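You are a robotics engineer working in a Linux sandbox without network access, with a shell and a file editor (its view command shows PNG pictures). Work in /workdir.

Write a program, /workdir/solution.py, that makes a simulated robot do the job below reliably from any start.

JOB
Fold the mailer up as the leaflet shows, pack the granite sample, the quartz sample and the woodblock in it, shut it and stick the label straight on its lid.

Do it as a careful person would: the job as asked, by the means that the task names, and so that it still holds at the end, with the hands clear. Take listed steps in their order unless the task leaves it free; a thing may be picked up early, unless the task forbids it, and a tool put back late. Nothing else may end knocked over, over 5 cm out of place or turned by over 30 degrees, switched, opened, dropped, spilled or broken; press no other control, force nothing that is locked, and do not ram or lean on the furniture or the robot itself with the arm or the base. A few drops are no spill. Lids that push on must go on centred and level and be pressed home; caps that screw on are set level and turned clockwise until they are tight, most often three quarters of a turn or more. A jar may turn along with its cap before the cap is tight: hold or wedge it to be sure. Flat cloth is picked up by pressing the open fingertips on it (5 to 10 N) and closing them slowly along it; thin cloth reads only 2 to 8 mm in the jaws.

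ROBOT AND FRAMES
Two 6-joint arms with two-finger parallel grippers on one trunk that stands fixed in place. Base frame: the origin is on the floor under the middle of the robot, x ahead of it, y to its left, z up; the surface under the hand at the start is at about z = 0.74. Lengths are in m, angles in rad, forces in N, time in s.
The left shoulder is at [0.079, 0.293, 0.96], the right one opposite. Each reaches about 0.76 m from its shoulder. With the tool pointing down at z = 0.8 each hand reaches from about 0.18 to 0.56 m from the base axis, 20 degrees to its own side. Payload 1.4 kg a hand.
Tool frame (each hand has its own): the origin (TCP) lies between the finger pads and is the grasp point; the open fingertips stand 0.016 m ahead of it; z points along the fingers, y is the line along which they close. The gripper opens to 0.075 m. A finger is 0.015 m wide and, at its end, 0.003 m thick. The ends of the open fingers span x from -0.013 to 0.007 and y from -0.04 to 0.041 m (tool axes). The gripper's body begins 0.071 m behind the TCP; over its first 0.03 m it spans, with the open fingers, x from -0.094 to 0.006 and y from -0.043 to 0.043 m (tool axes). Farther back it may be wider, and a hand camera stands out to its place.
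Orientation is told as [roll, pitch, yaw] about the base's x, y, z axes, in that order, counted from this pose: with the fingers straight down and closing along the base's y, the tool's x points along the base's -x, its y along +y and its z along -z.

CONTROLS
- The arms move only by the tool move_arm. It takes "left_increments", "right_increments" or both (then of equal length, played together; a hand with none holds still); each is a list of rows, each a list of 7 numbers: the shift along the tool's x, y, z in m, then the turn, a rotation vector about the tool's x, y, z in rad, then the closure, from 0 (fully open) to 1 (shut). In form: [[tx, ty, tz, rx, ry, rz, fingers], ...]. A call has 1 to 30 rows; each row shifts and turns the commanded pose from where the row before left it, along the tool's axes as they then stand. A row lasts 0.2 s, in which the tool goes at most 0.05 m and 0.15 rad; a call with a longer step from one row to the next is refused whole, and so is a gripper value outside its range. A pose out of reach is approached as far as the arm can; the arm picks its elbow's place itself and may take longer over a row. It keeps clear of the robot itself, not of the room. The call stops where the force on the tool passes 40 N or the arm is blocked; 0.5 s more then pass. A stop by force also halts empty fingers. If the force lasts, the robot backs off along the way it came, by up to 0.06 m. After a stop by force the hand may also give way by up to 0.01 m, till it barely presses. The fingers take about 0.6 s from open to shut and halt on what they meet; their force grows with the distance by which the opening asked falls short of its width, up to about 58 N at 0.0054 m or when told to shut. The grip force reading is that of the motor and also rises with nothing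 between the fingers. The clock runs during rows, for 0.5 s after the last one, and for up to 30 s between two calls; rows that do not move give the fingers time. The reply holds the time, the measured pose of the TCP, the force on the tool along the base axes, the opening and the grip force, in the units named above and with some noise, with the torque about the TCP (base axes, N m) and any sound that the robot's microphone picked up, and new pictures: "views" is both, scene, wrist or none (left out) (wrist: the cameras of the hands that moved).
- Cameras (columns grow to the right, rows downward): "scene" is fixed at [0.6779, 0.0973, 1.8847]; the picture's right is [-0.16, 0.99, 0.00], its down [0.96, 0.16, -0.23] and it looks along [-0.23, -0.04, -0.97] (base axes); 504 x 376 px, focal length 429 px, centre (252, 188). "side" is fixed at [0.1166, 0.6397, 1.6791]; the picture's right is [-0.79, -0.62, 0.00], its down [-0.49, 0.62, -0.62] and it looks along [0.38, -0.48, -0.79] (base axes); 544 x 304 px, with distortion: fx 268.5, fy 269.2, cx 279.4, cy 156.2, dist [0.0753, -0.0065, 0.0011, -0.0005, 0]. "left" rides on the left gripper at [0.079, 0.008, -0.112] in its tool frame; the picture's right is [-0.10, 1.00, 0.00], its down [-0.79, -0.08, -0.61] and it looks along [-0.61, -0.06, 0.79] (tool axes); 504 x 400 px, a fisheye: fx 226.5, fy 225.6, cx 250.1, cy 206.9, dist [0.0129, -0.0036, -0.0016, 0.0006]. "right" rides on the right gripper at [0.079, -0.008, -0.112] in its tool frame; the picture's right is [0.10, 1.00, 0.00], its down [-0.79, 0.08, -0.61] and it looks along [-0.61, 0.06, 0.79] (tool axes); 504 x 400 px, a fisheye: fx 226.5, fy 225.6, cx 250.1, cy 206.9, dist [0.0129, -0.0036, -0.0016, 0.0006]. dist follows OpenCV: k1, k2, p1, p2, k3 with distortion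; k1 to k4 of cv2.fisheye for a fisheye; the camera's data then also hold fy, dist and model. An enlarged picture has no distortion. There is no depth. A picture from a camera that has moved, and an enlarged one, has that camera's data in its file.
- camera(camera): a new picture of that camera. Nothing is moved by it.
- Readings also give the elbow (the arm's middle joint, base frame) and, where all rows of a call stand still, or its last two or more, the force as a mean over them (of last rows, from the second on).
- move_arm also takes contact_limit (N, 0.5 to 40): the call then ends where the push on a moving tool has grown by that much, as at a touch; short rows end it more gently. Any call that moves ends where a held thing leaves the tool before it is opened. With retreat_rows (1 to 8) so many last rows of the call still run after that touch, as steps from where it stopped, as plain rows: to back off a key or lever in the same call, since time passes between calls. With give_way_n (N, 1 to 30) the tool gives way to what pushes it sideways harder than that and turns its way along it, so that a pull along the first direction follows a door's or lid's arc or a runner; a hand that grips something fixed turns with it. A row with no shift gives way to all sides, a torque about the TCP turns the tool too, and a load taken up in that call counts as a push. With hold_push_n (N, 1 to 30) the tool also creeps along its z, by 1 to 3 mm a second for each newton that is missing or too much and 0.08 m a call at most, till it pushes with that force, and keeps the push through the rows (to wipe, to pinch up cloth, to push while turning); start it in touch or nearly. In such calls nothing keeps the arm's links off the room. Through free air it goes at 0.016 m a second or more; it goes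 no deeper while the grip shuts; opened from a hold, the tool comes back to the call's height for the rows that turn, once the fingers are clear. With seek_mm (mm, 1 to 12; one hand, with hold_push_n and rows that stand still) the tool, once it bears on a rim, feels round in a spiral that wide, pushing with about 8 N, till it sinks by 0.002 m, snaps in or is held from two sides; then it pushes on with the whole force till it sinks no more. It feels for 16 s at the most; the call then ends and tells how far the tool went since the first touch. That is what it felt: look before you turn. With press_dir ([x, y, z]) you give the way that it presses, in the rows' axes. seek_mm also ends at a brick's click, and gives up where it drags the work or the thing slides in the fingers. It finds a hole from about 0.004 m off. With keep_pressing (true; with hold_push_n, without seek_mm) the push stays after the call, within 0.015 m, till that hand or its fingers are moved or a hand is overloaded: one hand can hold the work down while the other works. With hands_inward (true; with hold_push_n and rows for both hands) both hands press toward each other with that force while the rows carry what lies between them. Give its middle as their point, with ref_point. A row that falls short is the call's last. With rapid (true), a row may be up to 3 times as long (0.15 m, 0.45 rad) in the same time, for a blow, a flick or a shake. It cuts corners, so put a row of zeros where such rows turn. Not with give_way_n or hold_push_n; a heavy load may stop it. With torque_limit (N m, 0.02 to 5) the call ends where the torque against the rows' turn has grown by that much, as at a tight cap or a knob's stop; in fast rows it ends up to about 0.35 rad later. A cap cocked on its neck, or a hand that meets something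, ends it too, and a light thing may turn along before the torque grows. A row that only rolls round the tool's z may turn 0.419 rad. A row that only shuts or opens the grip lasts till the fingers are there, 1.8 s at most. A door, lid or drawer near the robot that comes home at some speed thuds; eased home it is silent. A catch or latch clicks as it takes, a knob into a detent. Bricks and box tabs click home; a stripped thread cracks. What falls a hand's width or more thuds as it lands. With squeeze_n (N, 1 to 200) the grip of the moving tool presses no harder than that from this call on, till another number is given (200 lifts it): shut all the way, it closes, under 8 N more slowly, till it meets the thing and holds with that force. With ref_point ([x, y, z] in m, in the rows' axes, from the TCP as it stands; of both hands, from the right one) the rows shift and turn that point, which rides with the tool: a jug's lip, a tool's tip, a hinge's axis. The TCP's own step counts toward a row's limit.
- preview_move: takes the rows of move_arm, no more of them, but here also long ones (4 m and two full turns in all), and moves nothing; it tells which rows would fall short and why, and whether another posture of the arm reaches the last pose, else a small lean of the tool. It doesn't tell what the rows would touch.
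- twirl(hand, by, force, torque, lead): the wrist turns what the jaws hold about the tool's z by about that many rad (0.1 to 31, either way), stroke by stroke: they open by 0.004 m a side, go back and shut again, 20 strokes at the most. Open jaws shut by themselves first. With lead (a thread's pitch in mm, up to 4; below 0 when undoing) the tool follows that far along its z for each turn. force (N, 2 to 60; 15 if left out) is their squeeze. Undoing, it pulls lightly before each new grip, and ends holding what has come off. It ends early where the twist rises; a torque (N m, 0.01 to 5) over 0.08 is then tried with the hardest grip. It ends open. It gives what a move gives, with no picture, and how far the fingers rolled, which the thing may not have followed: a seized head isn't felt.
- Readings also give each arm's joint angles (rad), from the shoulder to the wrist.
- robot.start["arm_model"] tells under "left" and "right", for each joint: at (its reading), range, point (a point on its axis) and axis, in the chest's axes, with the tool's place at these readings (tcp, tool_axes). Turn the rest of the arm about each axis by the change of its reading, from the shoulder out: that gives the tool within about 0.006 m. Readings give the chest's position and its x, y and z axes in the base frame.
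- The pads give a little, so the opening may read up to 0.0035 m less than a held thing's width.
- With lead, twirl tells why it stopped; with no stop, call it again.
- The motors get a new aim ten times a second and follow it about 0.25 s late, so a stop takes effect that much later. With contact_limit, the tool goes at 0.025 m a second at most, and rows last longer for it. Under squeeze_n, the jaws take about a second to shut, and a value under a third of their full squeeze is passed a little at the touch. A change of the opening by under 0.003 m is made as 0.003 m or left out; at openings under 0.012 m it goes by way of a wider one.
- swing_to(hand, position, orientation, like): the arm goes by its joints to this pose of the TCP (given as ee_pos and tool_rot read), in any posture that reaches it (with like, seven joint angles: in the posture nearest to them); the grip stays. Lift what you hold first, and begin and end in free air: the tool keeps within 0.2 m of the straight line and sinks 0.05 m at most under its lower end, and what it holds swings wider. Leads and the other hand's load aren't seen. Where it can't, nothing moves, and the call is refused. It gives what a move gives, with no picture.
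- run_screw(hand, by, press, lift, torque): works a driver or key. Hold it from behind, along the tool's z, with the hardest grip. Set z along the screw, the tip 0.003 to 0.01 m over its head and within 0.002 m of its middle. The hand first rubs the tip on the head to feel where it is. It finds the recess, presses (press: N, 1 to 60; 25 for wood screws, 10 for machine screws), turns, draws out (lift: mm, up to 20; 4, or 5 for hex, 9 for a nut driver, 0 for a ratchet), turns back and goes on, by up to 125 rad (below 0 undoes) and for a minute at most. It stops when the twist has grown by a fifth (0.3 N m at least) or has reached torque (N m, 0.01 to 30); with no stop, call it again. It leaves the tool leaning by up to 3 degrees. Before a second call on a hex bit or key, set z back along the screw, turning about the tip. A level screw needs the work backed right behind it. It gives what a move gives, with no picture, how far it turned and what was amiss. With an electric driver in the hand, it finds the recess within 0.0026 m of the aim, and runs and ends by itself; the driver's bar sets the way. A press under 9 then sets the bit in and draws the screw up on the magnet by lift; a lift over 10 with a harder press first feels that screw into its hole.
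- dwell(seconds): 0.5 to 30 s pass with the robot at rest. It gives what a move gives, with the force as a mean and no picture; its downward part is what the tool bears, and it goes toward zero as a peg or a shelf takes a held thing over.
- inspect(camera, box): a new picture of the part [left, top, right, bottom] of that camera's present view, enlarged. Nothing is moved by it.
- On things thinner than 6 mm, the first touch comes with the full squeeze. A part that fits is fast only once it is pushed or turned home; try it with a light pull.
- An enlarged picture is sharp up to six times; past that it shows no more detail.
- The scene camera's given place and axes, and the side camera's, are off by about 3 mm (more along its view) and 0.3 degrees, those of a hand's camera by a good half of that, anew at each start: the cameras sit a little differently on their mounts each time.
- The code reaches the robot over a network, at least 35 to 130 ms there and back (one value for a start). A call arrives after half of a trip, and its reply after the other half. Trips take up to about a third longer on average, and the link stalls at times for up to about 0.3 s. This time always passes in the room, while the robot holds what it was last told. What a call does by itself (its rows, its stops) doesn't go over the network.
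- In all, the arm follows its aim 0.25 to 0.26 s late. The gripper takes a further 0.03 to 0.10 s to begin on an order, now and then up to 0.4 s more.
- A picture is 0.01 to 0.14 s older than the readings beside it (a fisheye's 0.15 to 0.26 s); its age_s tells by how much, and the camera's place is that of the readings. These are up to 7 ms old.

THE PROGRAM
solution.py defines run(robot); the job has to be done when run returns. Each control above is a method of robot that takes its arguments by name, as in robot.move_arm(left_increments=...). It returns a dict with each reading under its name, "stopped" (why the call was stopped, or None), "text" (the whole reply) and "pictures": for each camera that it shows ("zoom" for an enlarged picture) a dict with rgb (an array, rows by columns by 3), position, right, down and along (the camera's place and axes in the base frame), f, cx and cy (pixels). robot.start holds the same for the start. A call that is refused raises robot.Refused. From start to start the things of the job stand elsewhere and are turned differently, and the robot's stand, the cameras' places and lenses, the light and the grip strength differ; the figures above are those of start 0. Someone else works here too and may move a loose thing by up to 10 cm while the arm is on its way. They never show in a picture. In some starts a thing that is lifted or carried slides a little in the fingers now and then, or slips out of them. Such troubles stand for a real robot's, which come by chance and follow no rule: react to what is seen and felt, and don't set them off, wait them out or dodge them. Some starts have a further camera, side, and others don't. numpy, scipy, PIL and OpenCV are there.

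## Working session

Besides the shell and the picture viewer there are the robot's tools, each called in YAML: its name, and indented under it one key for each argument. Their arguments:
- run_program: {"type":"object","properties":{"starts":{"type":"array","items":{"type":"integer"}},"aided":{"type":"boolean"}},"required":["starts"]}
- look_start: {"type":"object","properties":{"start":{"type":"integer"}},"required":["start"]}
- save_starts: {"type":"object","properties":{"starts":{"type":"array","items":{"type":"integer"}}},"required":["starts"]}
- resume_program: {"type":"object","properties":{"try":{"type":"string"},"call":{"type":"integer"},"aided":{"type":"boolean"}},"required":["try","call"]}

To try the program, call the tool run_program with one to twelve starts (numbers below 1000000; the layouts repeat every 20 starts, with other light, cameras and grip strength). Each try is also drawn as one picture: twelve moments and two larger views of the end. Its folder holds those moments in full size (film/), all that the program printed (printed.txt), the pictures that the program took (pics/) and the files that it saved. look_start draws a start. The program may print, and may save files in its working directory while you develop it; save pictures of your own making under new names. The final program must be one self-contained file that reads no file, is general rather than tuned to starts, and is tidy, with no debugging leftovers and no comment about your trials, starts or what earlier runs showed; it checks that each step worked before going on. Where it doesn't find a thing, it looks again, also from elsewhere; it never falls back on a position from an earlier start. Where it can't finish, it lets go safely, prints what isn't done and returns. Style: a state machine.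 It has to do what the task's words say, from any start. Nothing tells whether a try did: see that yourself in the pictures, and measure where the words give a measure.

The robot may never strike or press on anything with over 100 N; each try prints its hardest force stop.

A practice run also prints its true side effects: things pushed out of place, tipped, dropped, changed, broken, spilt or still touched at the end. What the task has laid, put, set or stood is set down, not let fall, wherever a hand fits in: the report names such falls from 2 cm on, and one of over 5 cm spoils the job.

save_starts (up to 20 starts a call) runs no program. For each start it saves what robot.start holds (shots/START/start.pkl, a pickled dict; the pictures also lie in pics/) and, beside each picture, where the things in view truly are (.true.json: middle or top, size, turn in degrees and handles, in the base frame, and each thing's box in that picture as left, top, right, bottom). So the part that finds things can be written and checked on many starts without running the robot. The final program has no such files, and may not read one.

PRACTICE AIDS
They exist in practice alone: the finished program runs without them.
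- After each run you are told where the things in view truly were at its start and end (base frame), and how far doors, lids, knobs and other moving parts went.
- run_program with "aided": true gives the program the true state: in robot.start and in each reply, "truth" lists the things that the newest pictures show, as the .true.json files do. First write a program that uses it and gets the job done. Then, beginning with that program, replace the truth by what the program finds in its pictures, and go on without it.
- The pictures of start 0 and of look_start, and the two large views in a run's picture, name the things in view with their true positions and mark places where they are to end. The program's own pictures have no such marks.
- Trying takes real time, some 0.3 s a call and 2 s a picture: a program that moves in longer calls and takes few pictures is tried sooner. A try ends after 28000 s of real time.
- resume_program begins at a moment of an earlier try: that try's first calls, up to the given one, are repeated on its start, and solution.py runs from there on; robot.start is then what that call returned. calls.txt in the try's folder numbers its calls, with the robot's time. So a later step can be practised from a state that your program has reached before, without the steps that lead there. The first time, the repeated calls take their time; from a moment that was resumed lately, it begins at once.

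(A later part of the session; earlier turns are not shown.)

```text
truly, at the start (base frame, m): mailer middle [0.426, 0.05, 0.741], turned -74.0 degrees; granite sample middle [0.358, 0.374, 0.749], turned 96.0 degrees; mailer inside top [0.43, 0.052, 0.743], turned -74.0 degrees; quartz sample middle [0.451, 0.307, 0.749], turned 0.0 degrees; woodblock middle [0.331, -0.282, 0.749], turned -76.0 degrees; label middle [0.525, -0.244, 0.815], turned -72.0 degrees; mailer left wall top middle [0.379, 0.214, 0.741], turned to 0.0 degrees (shut 90.0, open 0.0); mailer left outer wall middle [0.389, 0.18, 0.741], turned to -0.0 degrees (shut 90.0, open 0.0); mailer left inner wall middle [0.37, 0.247, 0.741], turned to 0.0 degrees (shut 90.0, open 0.0); mailer right front ear middle [0.375, -0.095, 0.741], turned to -0.0 degrees (shut 90.0, open 0.0); mailer left front ear middle [0.305, 0.147, 0.741], turned to -0.0 degrees (shut 90.0, open 0.0); mailer left back ear middle [0.477, 0.196, 0.741], turned to 0.0 degrees (shut 90.0, open 0.0); mailer front wall middle [0.339, 0.026, 0.741], turned to 0.0 degrees (shut 90.0, open 0.0); mailer right outer wall middle [0.463, -0.079, 0.741], turned to -0.0 degrees (shut 90.0, open 0.0); mailer right wall top middle [0.473, -0.113, 0.741], turned to 0.0 degrees (shut 90.0, open 0.0); mailer right inner wall middle [0.482, -0.146, 0.741], turned to 0.0 degrees (shut 90.0, open 0.0)
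truly, at the end (base frame, m): mailer middle [0.385, 0.075, 0.741], turned -84.0 degrees; granite sample middle [0.389, 0.075, 0.752], turned 96.0 degrees; mailer inside top [0.389, 0.075, 0.743], turned -84.0 degrees; quartz sample middle [0.384, 0.125, 0.752], turned -86.0 degrees; woodblock middle [0.395, 0.023, 0.752], turned -87.0 degrees; label middle [0.389, 0.051, 0.804], turned -83.0 degrees; mailer left wall top middle [0.374, 0.174, 0.805], turned to 81.1 degrees (shut 90.0, open 0.0); mailer left front ear middle [0.341, 0.171, 0.772], turned to 89.5 degrees (shut 90.0, open 0.0); mailer left outer wall middle [0.374, 0.178, 0.773], turned to 89.6 degrees (shut 90.0, open 0.0); mailer left inner wall middle [0.374, 0.171, 0.775], turned to 98.2 degrees (shut 90.0, open 0.0); mailer left lid wing middle [0.376, 0.164, 0.779], turned to 95.1 degrees (shut 90.0, open 0.0); mailer left back ear middle [0.406, 0.178, 0.771], turned to 89.5 degrees (shut 90.0, open 0.0); mailer front wall middle [0.326, 0.068, 0.773], turned to 89.2 degrees (shut 90.0, open 0.0); mailer tuck flap middle [0.329, 0.069, 0.772], turned to 88.4 degrees (shut 90.0, open 0.0); mailer lid middle [0.385, 0.075, 0.802], turned to 91.2 degrees (shut 90.0, open 0.0)
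truly, parts that move: mailer left wall top turns from 90 (shut) to 0 (open) degrees: 0 at the start, 0 to 99.4 on the way, 81.1 at the end; mailer left outer wall turns from 90 (shut) to 0 (open) degrees: -0 at the start, -0 to 91.4 on the way, 89.6 at the end; mailer left inner wall turns from 90 (shut) to 0 (open) degrees: 0 at the start, -1.6 to 109.9 on the way, 98.2 at the end; mailer right front ear turns from 90 (shut) to 0 (open) degrees: -0 at the start, -20.4 to 156.8 on the way, 89.5 at the end; mailer left front ear turns from 90 (shut) to 0 (open) degrees: -0 at the start, -20.2 to 156.6 on the way, 89.5 at the end; mailer left back ear turns from 90 (shut) to 0 (open) degrees: 0 at the start, 0 to 161.3 on the way, 89.5 at the end; mailer front wall turns from 90 (shut) to 0 (open) degrees: 0 at the start, 0 to 143.6 on the way, 89.2 at the end; mailer right outer wall turns from 90 (shut) to 0 (open) degrees: -0 at the start, -3.3 to 90.2 on the way, 89.6 at the end
sides: a move was stopped on its way

start 154: the program ran to its end; ended at 1139 s after 606 calls; force stops 0; side effects: none; picture: runs/065_start154/film.png
truly, at the start (base frame, m): mailer middle [0.472, 0.073, 0.741], turned 57.0 degrees; granite sample middle [0.476, 0.323, 0.749], turned 91.0 degrees; mailer inside top [0.468, 0.075, 0.743], turned 57.0 degrees; quartz sample middle [0.625, 0.345, 0.749], turned -149.0 degrees; woodblock middle [0.474, -0.37, 0.749], turned 66.0 degrees; label middle [0.612, -0.31, 0.815], turned -70.0 degrees; mailer left inner wall middle [0.361, -0.099, 0.741], turned to 0.0 degrees (shut 90.0, open 0.0); mailer left wall top middle [0.379, -0.07, 0.741], turned to 0.0 degrees (shut 90.0, open 0.0); mailer left outer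 wall middle [0.398, -0.041, 0.741], turned to -0.0 degrees (shut 90.0, open 0.0); mailer left back ear middle [0.328, 0.015, 0.741], turned to 0.0 degrees (shut 90.0, open 0.0); mailer left front ear middle [0.478, -0.082, 0.741], turned to -0.0 degrees (shut 90.0, open 0.0); mailer left lid wing middle [0.258, 0.074, 0.741], turned to 0.0 degrees (shut 90.0, open 0.0); mailer back wall middle [0.396, 0.122, 0.741], turned to -0.0 degrees (shut 90.0, open 0.0); mailer front wall middle [0.547, 0.023, 0.741], turned to 0.0 degrees (shut 90.0, open 0.0); mailer lid middle [0.321, 0.17, 0.741], turned to -0.0 degrees (shut 90.0, open 0.0); mailer right lid wing middle [0.383, 0.267, 0.741], turned to 0.0 degrees (shut 90.0, open 0.0)
truly, at the end (base frame, m): mailer middle [0.435, 0.052, 0.741], turned -86.0 degrees; granite sample middle [0.435, 0.106, 0.752], turned 97.0 degrees; mailer inside top [0.439, 0.053, 0.743], turned -86.0 degrees; quartz sample middle [0.436, 0.051, 0.752], turned -86.0 degrees; woodblock middle [0.441, -0.001, 0.752], turned 90.0 degrees; label middle [0.442, 0.029, 0.804], turned -87.0 degrees; mailer left front ear middle [0.395, 0.15, 0.772], turned to 89.5 degrees (shut 90.0, open 0.0); mailer left wall top middle [0.428, 0.152, 0.805], turned to 80.6 degrees (shut 90.0, open 0.0); mailer left outer wall middle [0.428, 0.156, 0.773], turned to 89.6 degrees (shut 90.0, open 0.0); mailer left inner wall middle [0.428, 0.149, 0.775], turned to 98.6 degrees (shut 90.0, open 0.0); mailer left lid wing middle [0.429, 0.143, 0.779], turned to 93.5 degrees (shut 90.0, open 0.0); mailer left back ear middle [0.46, 0.155, 0.771], turned to 89.5 degrees (shut 90.0, open 0.0)
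truly, parts that move: mailer left inner wall turns from 90 (shut) to 0 (open) degrees: 0 at the start, -0.7 to 110.7 on the way, 98.6 at the end; mailer left wall top turns from 90 (shut) to 0 (open) degrees: 0 at the start, 0 to 98 on the way, 80.6 at the end; mailer left outer wall turns from 90 (shut) to 0 (open) degrees: -0 at the start, -0 to 90.4 on the way, 89.6 at the end; mailer left back ear turns from 90 (shut) to 0 (open) degrees: 0 at the start, 0 to 161 on the way, 89.5 at the end; mailer left front ear turns from 90 (shut) to 0 (open) degrees: -0 at the start, -16.6 to 159.8 on the way, 89.5 at the end; mailer left lid wing turns from 90 (shut) to 0 (open) degrees: 0 at the start, 0 to 157.7 on the way, 93.5 at the end; mailer back wall turns from 90 (shut) to 0 (open) degrees: -0 at the start, -0.1 to 91.2 on the way, 91.1 at the end; mailer front wall turns from 90 (shut) to 0 (open) degrees: 0 at the start, 0 to 142.3 on the way, 89.2 at the end

start 155: the program ran to its end; ended at 1143 s after 594 calls; force stops 1, the hardest at 40 N; side effects: none; picture: runs/065_start155/film.png
truly, at the start (base frame, m): mailer middle [0.497, 0.134, 0.741], turned 164.0 degrees; granite sample middle [0.667, 0.324, 0.749], turned 136.0 degrees; mailer inside top [0.496, 0.13, 0.743], turned 164.0 degrees; quartz sample middle [0.407, 0.306, 0.749], turned -77.0 degrees; woodblock middle [0.508, -0.275, 0.749], turned -91.0 degrees; label middle [0.705, -0.188, 0.815], turned -81.0 degrees; mailer right wall top middle [0.333, 0.181, 0.741], turned to -0.0 degrees (shut 90.0, open 0.0); mailer right outer wall middle [0.367, 0.171, 0.741], turned to -0.0 degrees (shut 90.0, open 0.0); mailer right inner wall middle [0.3, 0.19, 0.741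], turned to -0.0 degrees (shut 90.0, open 0.0); mailer right front ear middle [0.4, 0.254, 0.741], turned to -0.0 degrees (shut 90.0, open 0.0); mailer right back ear middle [0.351, 0.083, 0.741], turned to 0.0 degrees (shut 90.0, open 0.0); mailer front wall middle [0.521, 0.221, 0.741], turned to 0.0 degrees (shut 90.0, open 0.0); mailer back wall middle [0.472, 0.047, 0.741], turned to -0.0 degrees (shut 90.0, open 0.0); mailer right lid wing middle [0.336, -0.008, 0.741], turned to 0.0 degrees (shut 90.0, open 0.0); mailer lid middle [0.447, -0.039, 0.741], turned to -0.0 degrees (shut 90.0, open 0.0); mailer left outer wall middle [0.626, 0.097, 0.741], turned to -0.0 degrees (shut 90.0, open 0.0)
truly, at the end (base frame, m): mailer middle [0.418, 0.059, 0.741], turned -93.0 degrees; granite sample middle [0.42, 0.06, 0.752], turned 86.0 degrees; mailer inside top [0.422, 0.059, 0.743], turned -93.0 degrees; quartz sample middle [0.425, 0.112, 0.752], turned -90.0 degrees; woodblock middle [0.423, 0.007, 0.752], turned -94.0 degrees; label middle [0.421, 0.033, 0.804], turned -93.0 degrees; mailer left front ear middle [0.39, 0.161, 0.772], turned to 89.5 degrees (shut 90.0, open 0.0); mailer left wall top middle [0.423, 0.159, 0.805], turned to 82.0 degrees (shut 90.0, open 0.0); mailer left outer wall middle [0.423, 0.163, 0.773], turned to 89.6 degrees (shut 90.0, open 0.0); mailer left inner wall middle [0.423, 0.156, 0.774], turned to 97.3 degrees (shut 90.0, open 0.0); mailer left lid wing middle [0.423, 0.149, 0.779], turned to 93.9 degrees (shut 90.0, open 0.0); mailer left back ear middle [0.455, 0.158, 0.771], turned to 89.5 degrees (shut 90.0, open 0.0)
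truly, parts that move: mailer right wall top turns from 90 (shut) to 0 (open) degrees: -0 at the start, -0 to 98.8 on the way, 86.9 at the end; mailer right outer wall turns from 90 (shut) to 0 (open) degrees: -0 at the start, -0.1 to 90 on the way, 89.6 at the end; mailer right inner wall turns from 90 (shut) to 0 (open) degrees: -0 at the start, -0.5 to 108.8 on the way, 92.4 at the end; mailer right front ear turns from 90 (shut) to 0 (open) degrees: -0 at the start, -19.9 to 157.3 on the way, 89.5 at the end; mailer right back ear turns from 90 (shut) to 0 (open) degrees: 0 at the start, 0 to 161.6 on the way, 89.5 at the end; mailer front wall turns from 90 (shut) to 0 (open) degrees: 0 at the start, -0.1 to 143.5 on the way, 89.2 at the end; mailer back wall turns from 90 (shut) to 0 (open) degrees: -0 at the start, -0.1 to 91.2 on the way, 91.2 at the end; mailer right lid wing turns from 90 (shut) to 0 (open) degrees: 0 at the start, 0 to 162.4 on the way, 95 at the end
second_side: a move was stopped on its way
pack: the sample no longer lies where it was
pack: a move was stopped on its way

start 156: the program ran to its end; ended at 1113 s after 562 calls; force stops 1, the hardest at 40 N; side effects: none; picture: runs/065_start156/film.png
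truly, at the start (base frame, m): mailer middle [0.352, 0.002, 0.741], turned 29.0 degrees; granite sample middle [0.365, 0.371, 0.749], turned 68.0 degrees; mailer inside top [0.35, 0.006, 0.743], turned 29.0 degrees; quartz sample middle [0.525, 0.446, 0.749], turned -139.0 degrees; woodblock middle [0.308, -0.274, 0.749], turned -148.0 degrees; label middle [0.411, -0.256, 0.815], turned -63.0 degrees; mailer right lid wing middle [0.367, 0.216, 0.741], turned to 0.0 degrees (shut 90.0, open 0.0); mailer right back ear middle [0.42, 0.141, 0.741], turned to 0.0 degrees (shut 90.0, open 0.0); mailer lid middle [0.266, 0.16, 0.741], turned to -0.0 degrees (shut 90.0, open 0.0); mailer back wall middle [0.309, 0.082, 0.741], turned to -0.0 degrees (shut 90.0, open 0.0); mailer left outer wall middle [0.234, -0.062, 0.741], turned to -0.0 degrees (shut 90.0, open 0.0); mailer tuck flap middle [0.225, 0.235, 0.741], turned to -0.0 degrees (shut 90.0, open 0.0); mailer right outer wall middle [0.471, 0.067, 0.741], turned to -0.0 degrees (shut 90.0, open 0.0); mailer left wall top middle [0.203, -0.079, 0.741], turned to -0.0 degrees (shut 90.0, open 0.0); mailer left front ear middle [0.284, -0.136, 0.741], turned to -0.0 degrees (shut 90.0, open 0.0); mailer right wall top middle [0.501, 0.084, 0.741], turned to 0.0 degrees (shut 90.0, open 0.0)
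truly, at the end (base frame, m): mailer middle [0.4, 0.11, 0.741], turned -88.0 degrees; granite sample middle [0.403, 0.109, 0.752], turned 92.0 degrees; mailer inside top [0.404, 0.111, 0.743], turned -88.0 degrees; quartz sample middle [0.403, 0.161, 0.752], turned -84.0 degrees; woodblock middle [0.406, 0.056, 0.752], turned -91.0 degrees; label middle [0.4, 0.085, 0.804], turned -87.0 degrees; mailer left front ear middle [0.362, 0.209, 0.772], turned to 89.5 degrees (shut 90.0, open 0.0); mailer left wall top middle [0.396, 0.211, 0.805], turned to 82.1 degrees (shut 90.0, open 0.0); mailer left outer wall middle [0.395, 0.214, 0.773], turned to 89.6 degrees (shut 90.0, open 0.0); mailer left inner wall middle [0.396, 0.207, 0.774], turned to 97.2 degrees (shut 90.0, open 0.0); mailer left lid wing middle [0.396, 0.201, 0.779], turned to 93.6 degrees (shut 90.0, open 0.0); label feeder middle [0.45, -0.237, 0.777], turned -63.0 degrees; mailer left back ear middle [0.428, 0.212, 0.771], turned to 89.5 degrees (shut 90.0, open 0.0); mailer front wall middle [0.34, 0.108, 0.773], turned to 89.2 degrees (shut 90.0, open 0.0); mailer tuck flap middle [0.343, 0.108, 0.772], turned to 88.5 degrees (shut 90.0, open 0.0); mailer lid middle [0.4, 0.11, 0.802], turned to 91.1 degrees (shut 90.0, open 0.0)
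truly, parts that move: mailer right lid wing turns from 90 (shut) to 0 (open) degrees: 0 at the start, 0 to 159.9 on the way, 94.9 at the end; mailer right back ear turns from 90 (shut) to 0 (open) degrees: 0 at the start, 0 to 160.8 on the way, 89.5 at the end; mailer lid turns from 90 (shut) to 0 (open) degrees: -0 at the start, -13.8 to 91.5 on the way, 91.1 at the end; mailer back wall turns from 90 (shut) to 0 (open) degrees: -0 at the start, -0.1 to 91.2 on the way, 91.2 at the end; mailer left outer wall turns from 90 (shut) to 0 (open) degrees: -0 at the start, -0.1 to 90.4 on the way, 89.6 at the end; mailer tuck flap turns from 90 (shut) to 0 (open) degrees: -0 at the start, -1.4 to 134.7 on the way, 88.5 at the end; mailer right outer wall turns from 90 (shut) to 0 (open) degrees: -0 at the start, -3.2 to 90.6 on the way, 89.6 at the end; mailer left wall top turns from 90 (shut) to 0 (open) degrees: -0 at the start, -0.1 to 99.3 on the way, 82.1 at the end
second_side: a move was stopped on its way
second_side: a move was stopped on its way

start 157: the program ran to its end; ended at 1007 s after 518 calls; force stops 0; side effects: none; picture: runs/065_start157/film.png
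truly, at the start (base frame, m): mailer middle [0.449, 0.017, 0.741], turned -102.0 degrees; granite sample middle [0.299, 0.302, 0.749], turned 5.0 degrees; mailer inside top [0.453, 0.017, 0.743], turned -102.0 degrees; quartz sample middle [0.437, 0.355, 0.749], turned 76.0 degrees; woodblock middle [0.316, -0.298, 0.749], turned 171.0 degrees; label middle [0.524, -0.238, 0.815], turned -121.0 degrees; mailer right front ear middle [0.335, -0.087, 0.741], turned to -0.0 degrees (shut 90.0, open 0.0); mailer left front ear middle [0.388, 0.16, 0.741], turned to -0.0 degrees (shut 90.0, open 0.0); mailer front wall middle [0.361, 0.036, 0.741], turned to 0.0 degrees (shut 90.0, open 0.0); mailer right outer wall middle [0.42, -0.115, 0.741], turned to -0.0 degrees (shut 90.0, open 0.0); mailer right wall top middle [0.413, -0.149, 0.741], turned to 0.0 degrees (shut 90.0, open 0.0); mailer right inner wall middle [0.406, -0.182, 0.741], turned to 0.0 degrees (shut 90.0, open 0.0); mailer left outer wall middle [0.477, 0.149, 0.741], turned to -0.0 degrees (shut 90.0, open 0.0); mailer left wall top middle [0.485, 0.183, 0.741], turned to 0.0 degrees (shut 90.0, open 0.0); mailer left inner wall middle [0.492, 0.217, 0.741], turned to 0.0 degrees (shut 90.0, open 0.0); mailer right back ear middle [0.509, -0.125, 0.741], turned to 0.0 degrees (shut 90.0, open 0.0)
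truly, at the end (base frame, m): mailer middle [0.4, 0.088, 0.741], turned -89.0 degrees; granite sample middle [0.401, 0.089, 0.752], turned -89.0 degrees; quartz sample middle [0.403, 0.14, 0.752], turned 94.0 degrees; woodblock middle [0.403, 0.037, 0.752], turned 88.0 degrees; label middle [0.401, 0.062, 0.805], turned -88.0 degrees; mailer left wall top middle [0.397, 0.188, 0.805], turned to 78.9 degrees (shut 90.0, open 0.0); mailer left outer wall middle [0.397, 0.192, 0.773], turned to 89.7 degrees (shut 90.0, open 0.0); mailer left inner wall middle [0.397, 0.184, 0.775], turned to 100.4 degrees (shut 90.0, open 0.0); mailer left lid wing middle [0.398, 0.179, 0.78], turned to 93.7 degrees (shut 90.0, open 0.0); mailer left back ear middle [0.429, 0.189, 0.771], turned to 89.5 degrees (shut 90.0, open 0.0); mailer front wall middle [0.34, 0.087, 0.773], turned to 89.2 degrees (shut 90.0, open 0.0); mailer tuck flap middle [0.343, 0.087, 0.773], turned to 89.1 degrees (shut 90.0, open 0.0); label feeder middle [0.561, -0.26, 0.777], turned -121.0 degrees; mailer lid middle [0.4, 0.088, 0.803], turned to 90.5 degrees (shut 90.0, open 0.0)
truly, parts that move: mailer right front ear turns from 90 (shut) to 0 (open) degrees: -0 at the start, -19.2 to 154.5 on the way, 89.5 at the end; mailer left front ear turns from 90 (shut) to 0 (open) degrees: -0 at the start, -18.9 to 156.2 on the way, 89.5 at the end; mailer front wall turns from 90 (shut) to 0 (open) degrees: 0 at the start, 0 to 143.2 on the way, 89.2 at the end; mailer right outer wall turns from 90 (shut) to 0 (open) degrees: -0 at the start, -3.7 to 90.2 on the way, 89.6 at the end; mailer right wall top turns from 90 (shut) to 0 (open) degrees: 0 at the start, 0 to 98.9 on the way, 83.6 at the end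; mailer right inner wall turns from 90 (shut) to 0 (open) degrees: 0 at the start, -0.3 to 110.9 on the way, 95.7 at the end; mailer left outer wall turns from 90 (shut) to 0 (open) degrees: -0 at the start, -0 to 90.8 on the way, 89.7 at the end; mailer left wall top turns from 90 (shut) to 0 (open) degrees: 0 at the start, 0 to 80.1 on the way, 78.9 at the end

start 158: the program ran to its end; ended at 1098 s after 565 calls; force stops 0; side effects: none; picture: runs/065_start158/film.png
truly, at the start (base frame, m): mailer middle [0.455, 0.194, 0.741], turned -84.0 degrees; granite sample middle [0.389, 0.473, 0.749], turned 37.0 degrees; mailer inside top [0.459, 0.194, 0.743], turned -84.0 degrees; quartz sample middle [0.538, 0.426, 0.749], turned 91.0 degrees; woodblock middle [0.364, -0.202, 0.749], turned 129.0 degrees; label middle [0.689, -0.212, 0.815], turned -67.0 degrees; mailer right front ear middle [0.378, 0.06, 0.741], turned to -0.0 degrees (shut 90.0, open 0.0); mailer right inner wall middle [0.474, -0.009, 0.741], turned to 0.0 degrees (shut 90.0, open 0.0); mailer right wall top middle [0.471, 0.025, 0.741], turned to 0.0 degrees (shut 90.0, open 0.0); mailer right outer wall middle [0.468, 0.06, 0.741], turned to -0.0 degrees (shut 90.0, open 0.0); mailer front wall middle [0.365, 0.185, 0.741], turned to 0.0 degrees (shut 90.0, open 0.0); mailer left inner wall middle [0.435, 0.397, 0.741], turned to 0.0 degrees (shut 90.0, open 0.0); mailer right back ear middle [0.556, 0.077, 0.741], turned to 0.0 degrees (shut 90.0, open 0.0); mailer left wall top middle [0.439, 0.363, 0.741], turned to 0.0 degrees (shut 90.0, open 0.0); mailer left front ear middle [0.354, 0.311, 0.741], turned to -0.0 degrees (shut 90.0, open 0.0); mailer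 left outer wall middle [0.442, 0.328, 0.741], turned to -0.0 degrees (shut 90.0, open 0.0)
truly, at the end (base frame, m): mailer middle [0.408, 0.041, 0.741], turned -88.0 degrees; granite sample middle [0.409, 0.094, 0.752], turned 95.0 degrees; mailer inside top [0.412, 0.041, 0.743], turned -88.0 degrees; quartz sample middle [0.414, 0.043, 0.752], turned 91.0 degrees; woodblock middle [0.413, -0.012, 0.752], turned 90.0 degrees; label middle [0.411, 0.013, 0.804], turned -88.0 degrees; mailer left front ear middle [0.371, 0.139, 0.772], turned to 89.5 degrees (shut 90.0, open 0.0); mailer left wall top middle [0.404, 0.141, 0.805], turned to 80.6 degrees (shut 90.0, open 0.0); mailer left outer wall middle [0.404, 0.144, 0.773], turned to 89.6 degrees (shut 90.0, open 0.0); mailer left inner wall middle [0.404, 0.137, 0.775], turned to 98.6 degrees (shut 90.0, open 0.0); mailer left lid wing middle [0.405, 0.131, 0.779], turned to 94.7 degrees (shut 90.0, open 0.0); mailer left back ear middle [0.436, 0.142, 0.771], turned to 89.5 degrees (shut 90.0, open 0.0)
truly, parts that move: mailer right front ear turns from 90 (shut) to 0 (open) degrees: -0 at the start, -18.8 to 153.3 on the way, 89.5 at the end; mailer right inner wall turns from 90 (shut) to 0 (open) degrees: 0 at the start, -0.5 to 109.9 on the way, 97.4 at the end; mailer right wall top turns from 90 (shut) to 0 (open) degrees: 0 at the start, 0 to 96.8 on the way, 81.9 at the end; mailer right outer wall turns from 90 (shut) to 0 (open) degrees: -0 at the start, -0.1 to 90 on the way, 89.6 at the end; mailer front wall turns from 90 (shut) to 0 (open) degrees: 0 at the start, 0 to 143.1 on the way, 89.2 at the end; mailer left inner wall turns from 90 (shut) to 0 (open) degrees: 0 at the start, -0.9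 to 110.7 on the way, 98.6 at the end; mailer right back ear turns from 90 (shut) to 0 (open) degrees: 0 at the start, 0 to 164.2 on the way, 89.5 at the end; mailer left wall top turns from 90 (shut) to 0 (open) degrees: 0 at the start, 0 to 93 on the way, 80.6 at the end
pack: a move was stopped on its way
pack: a move was stopped on its way
```

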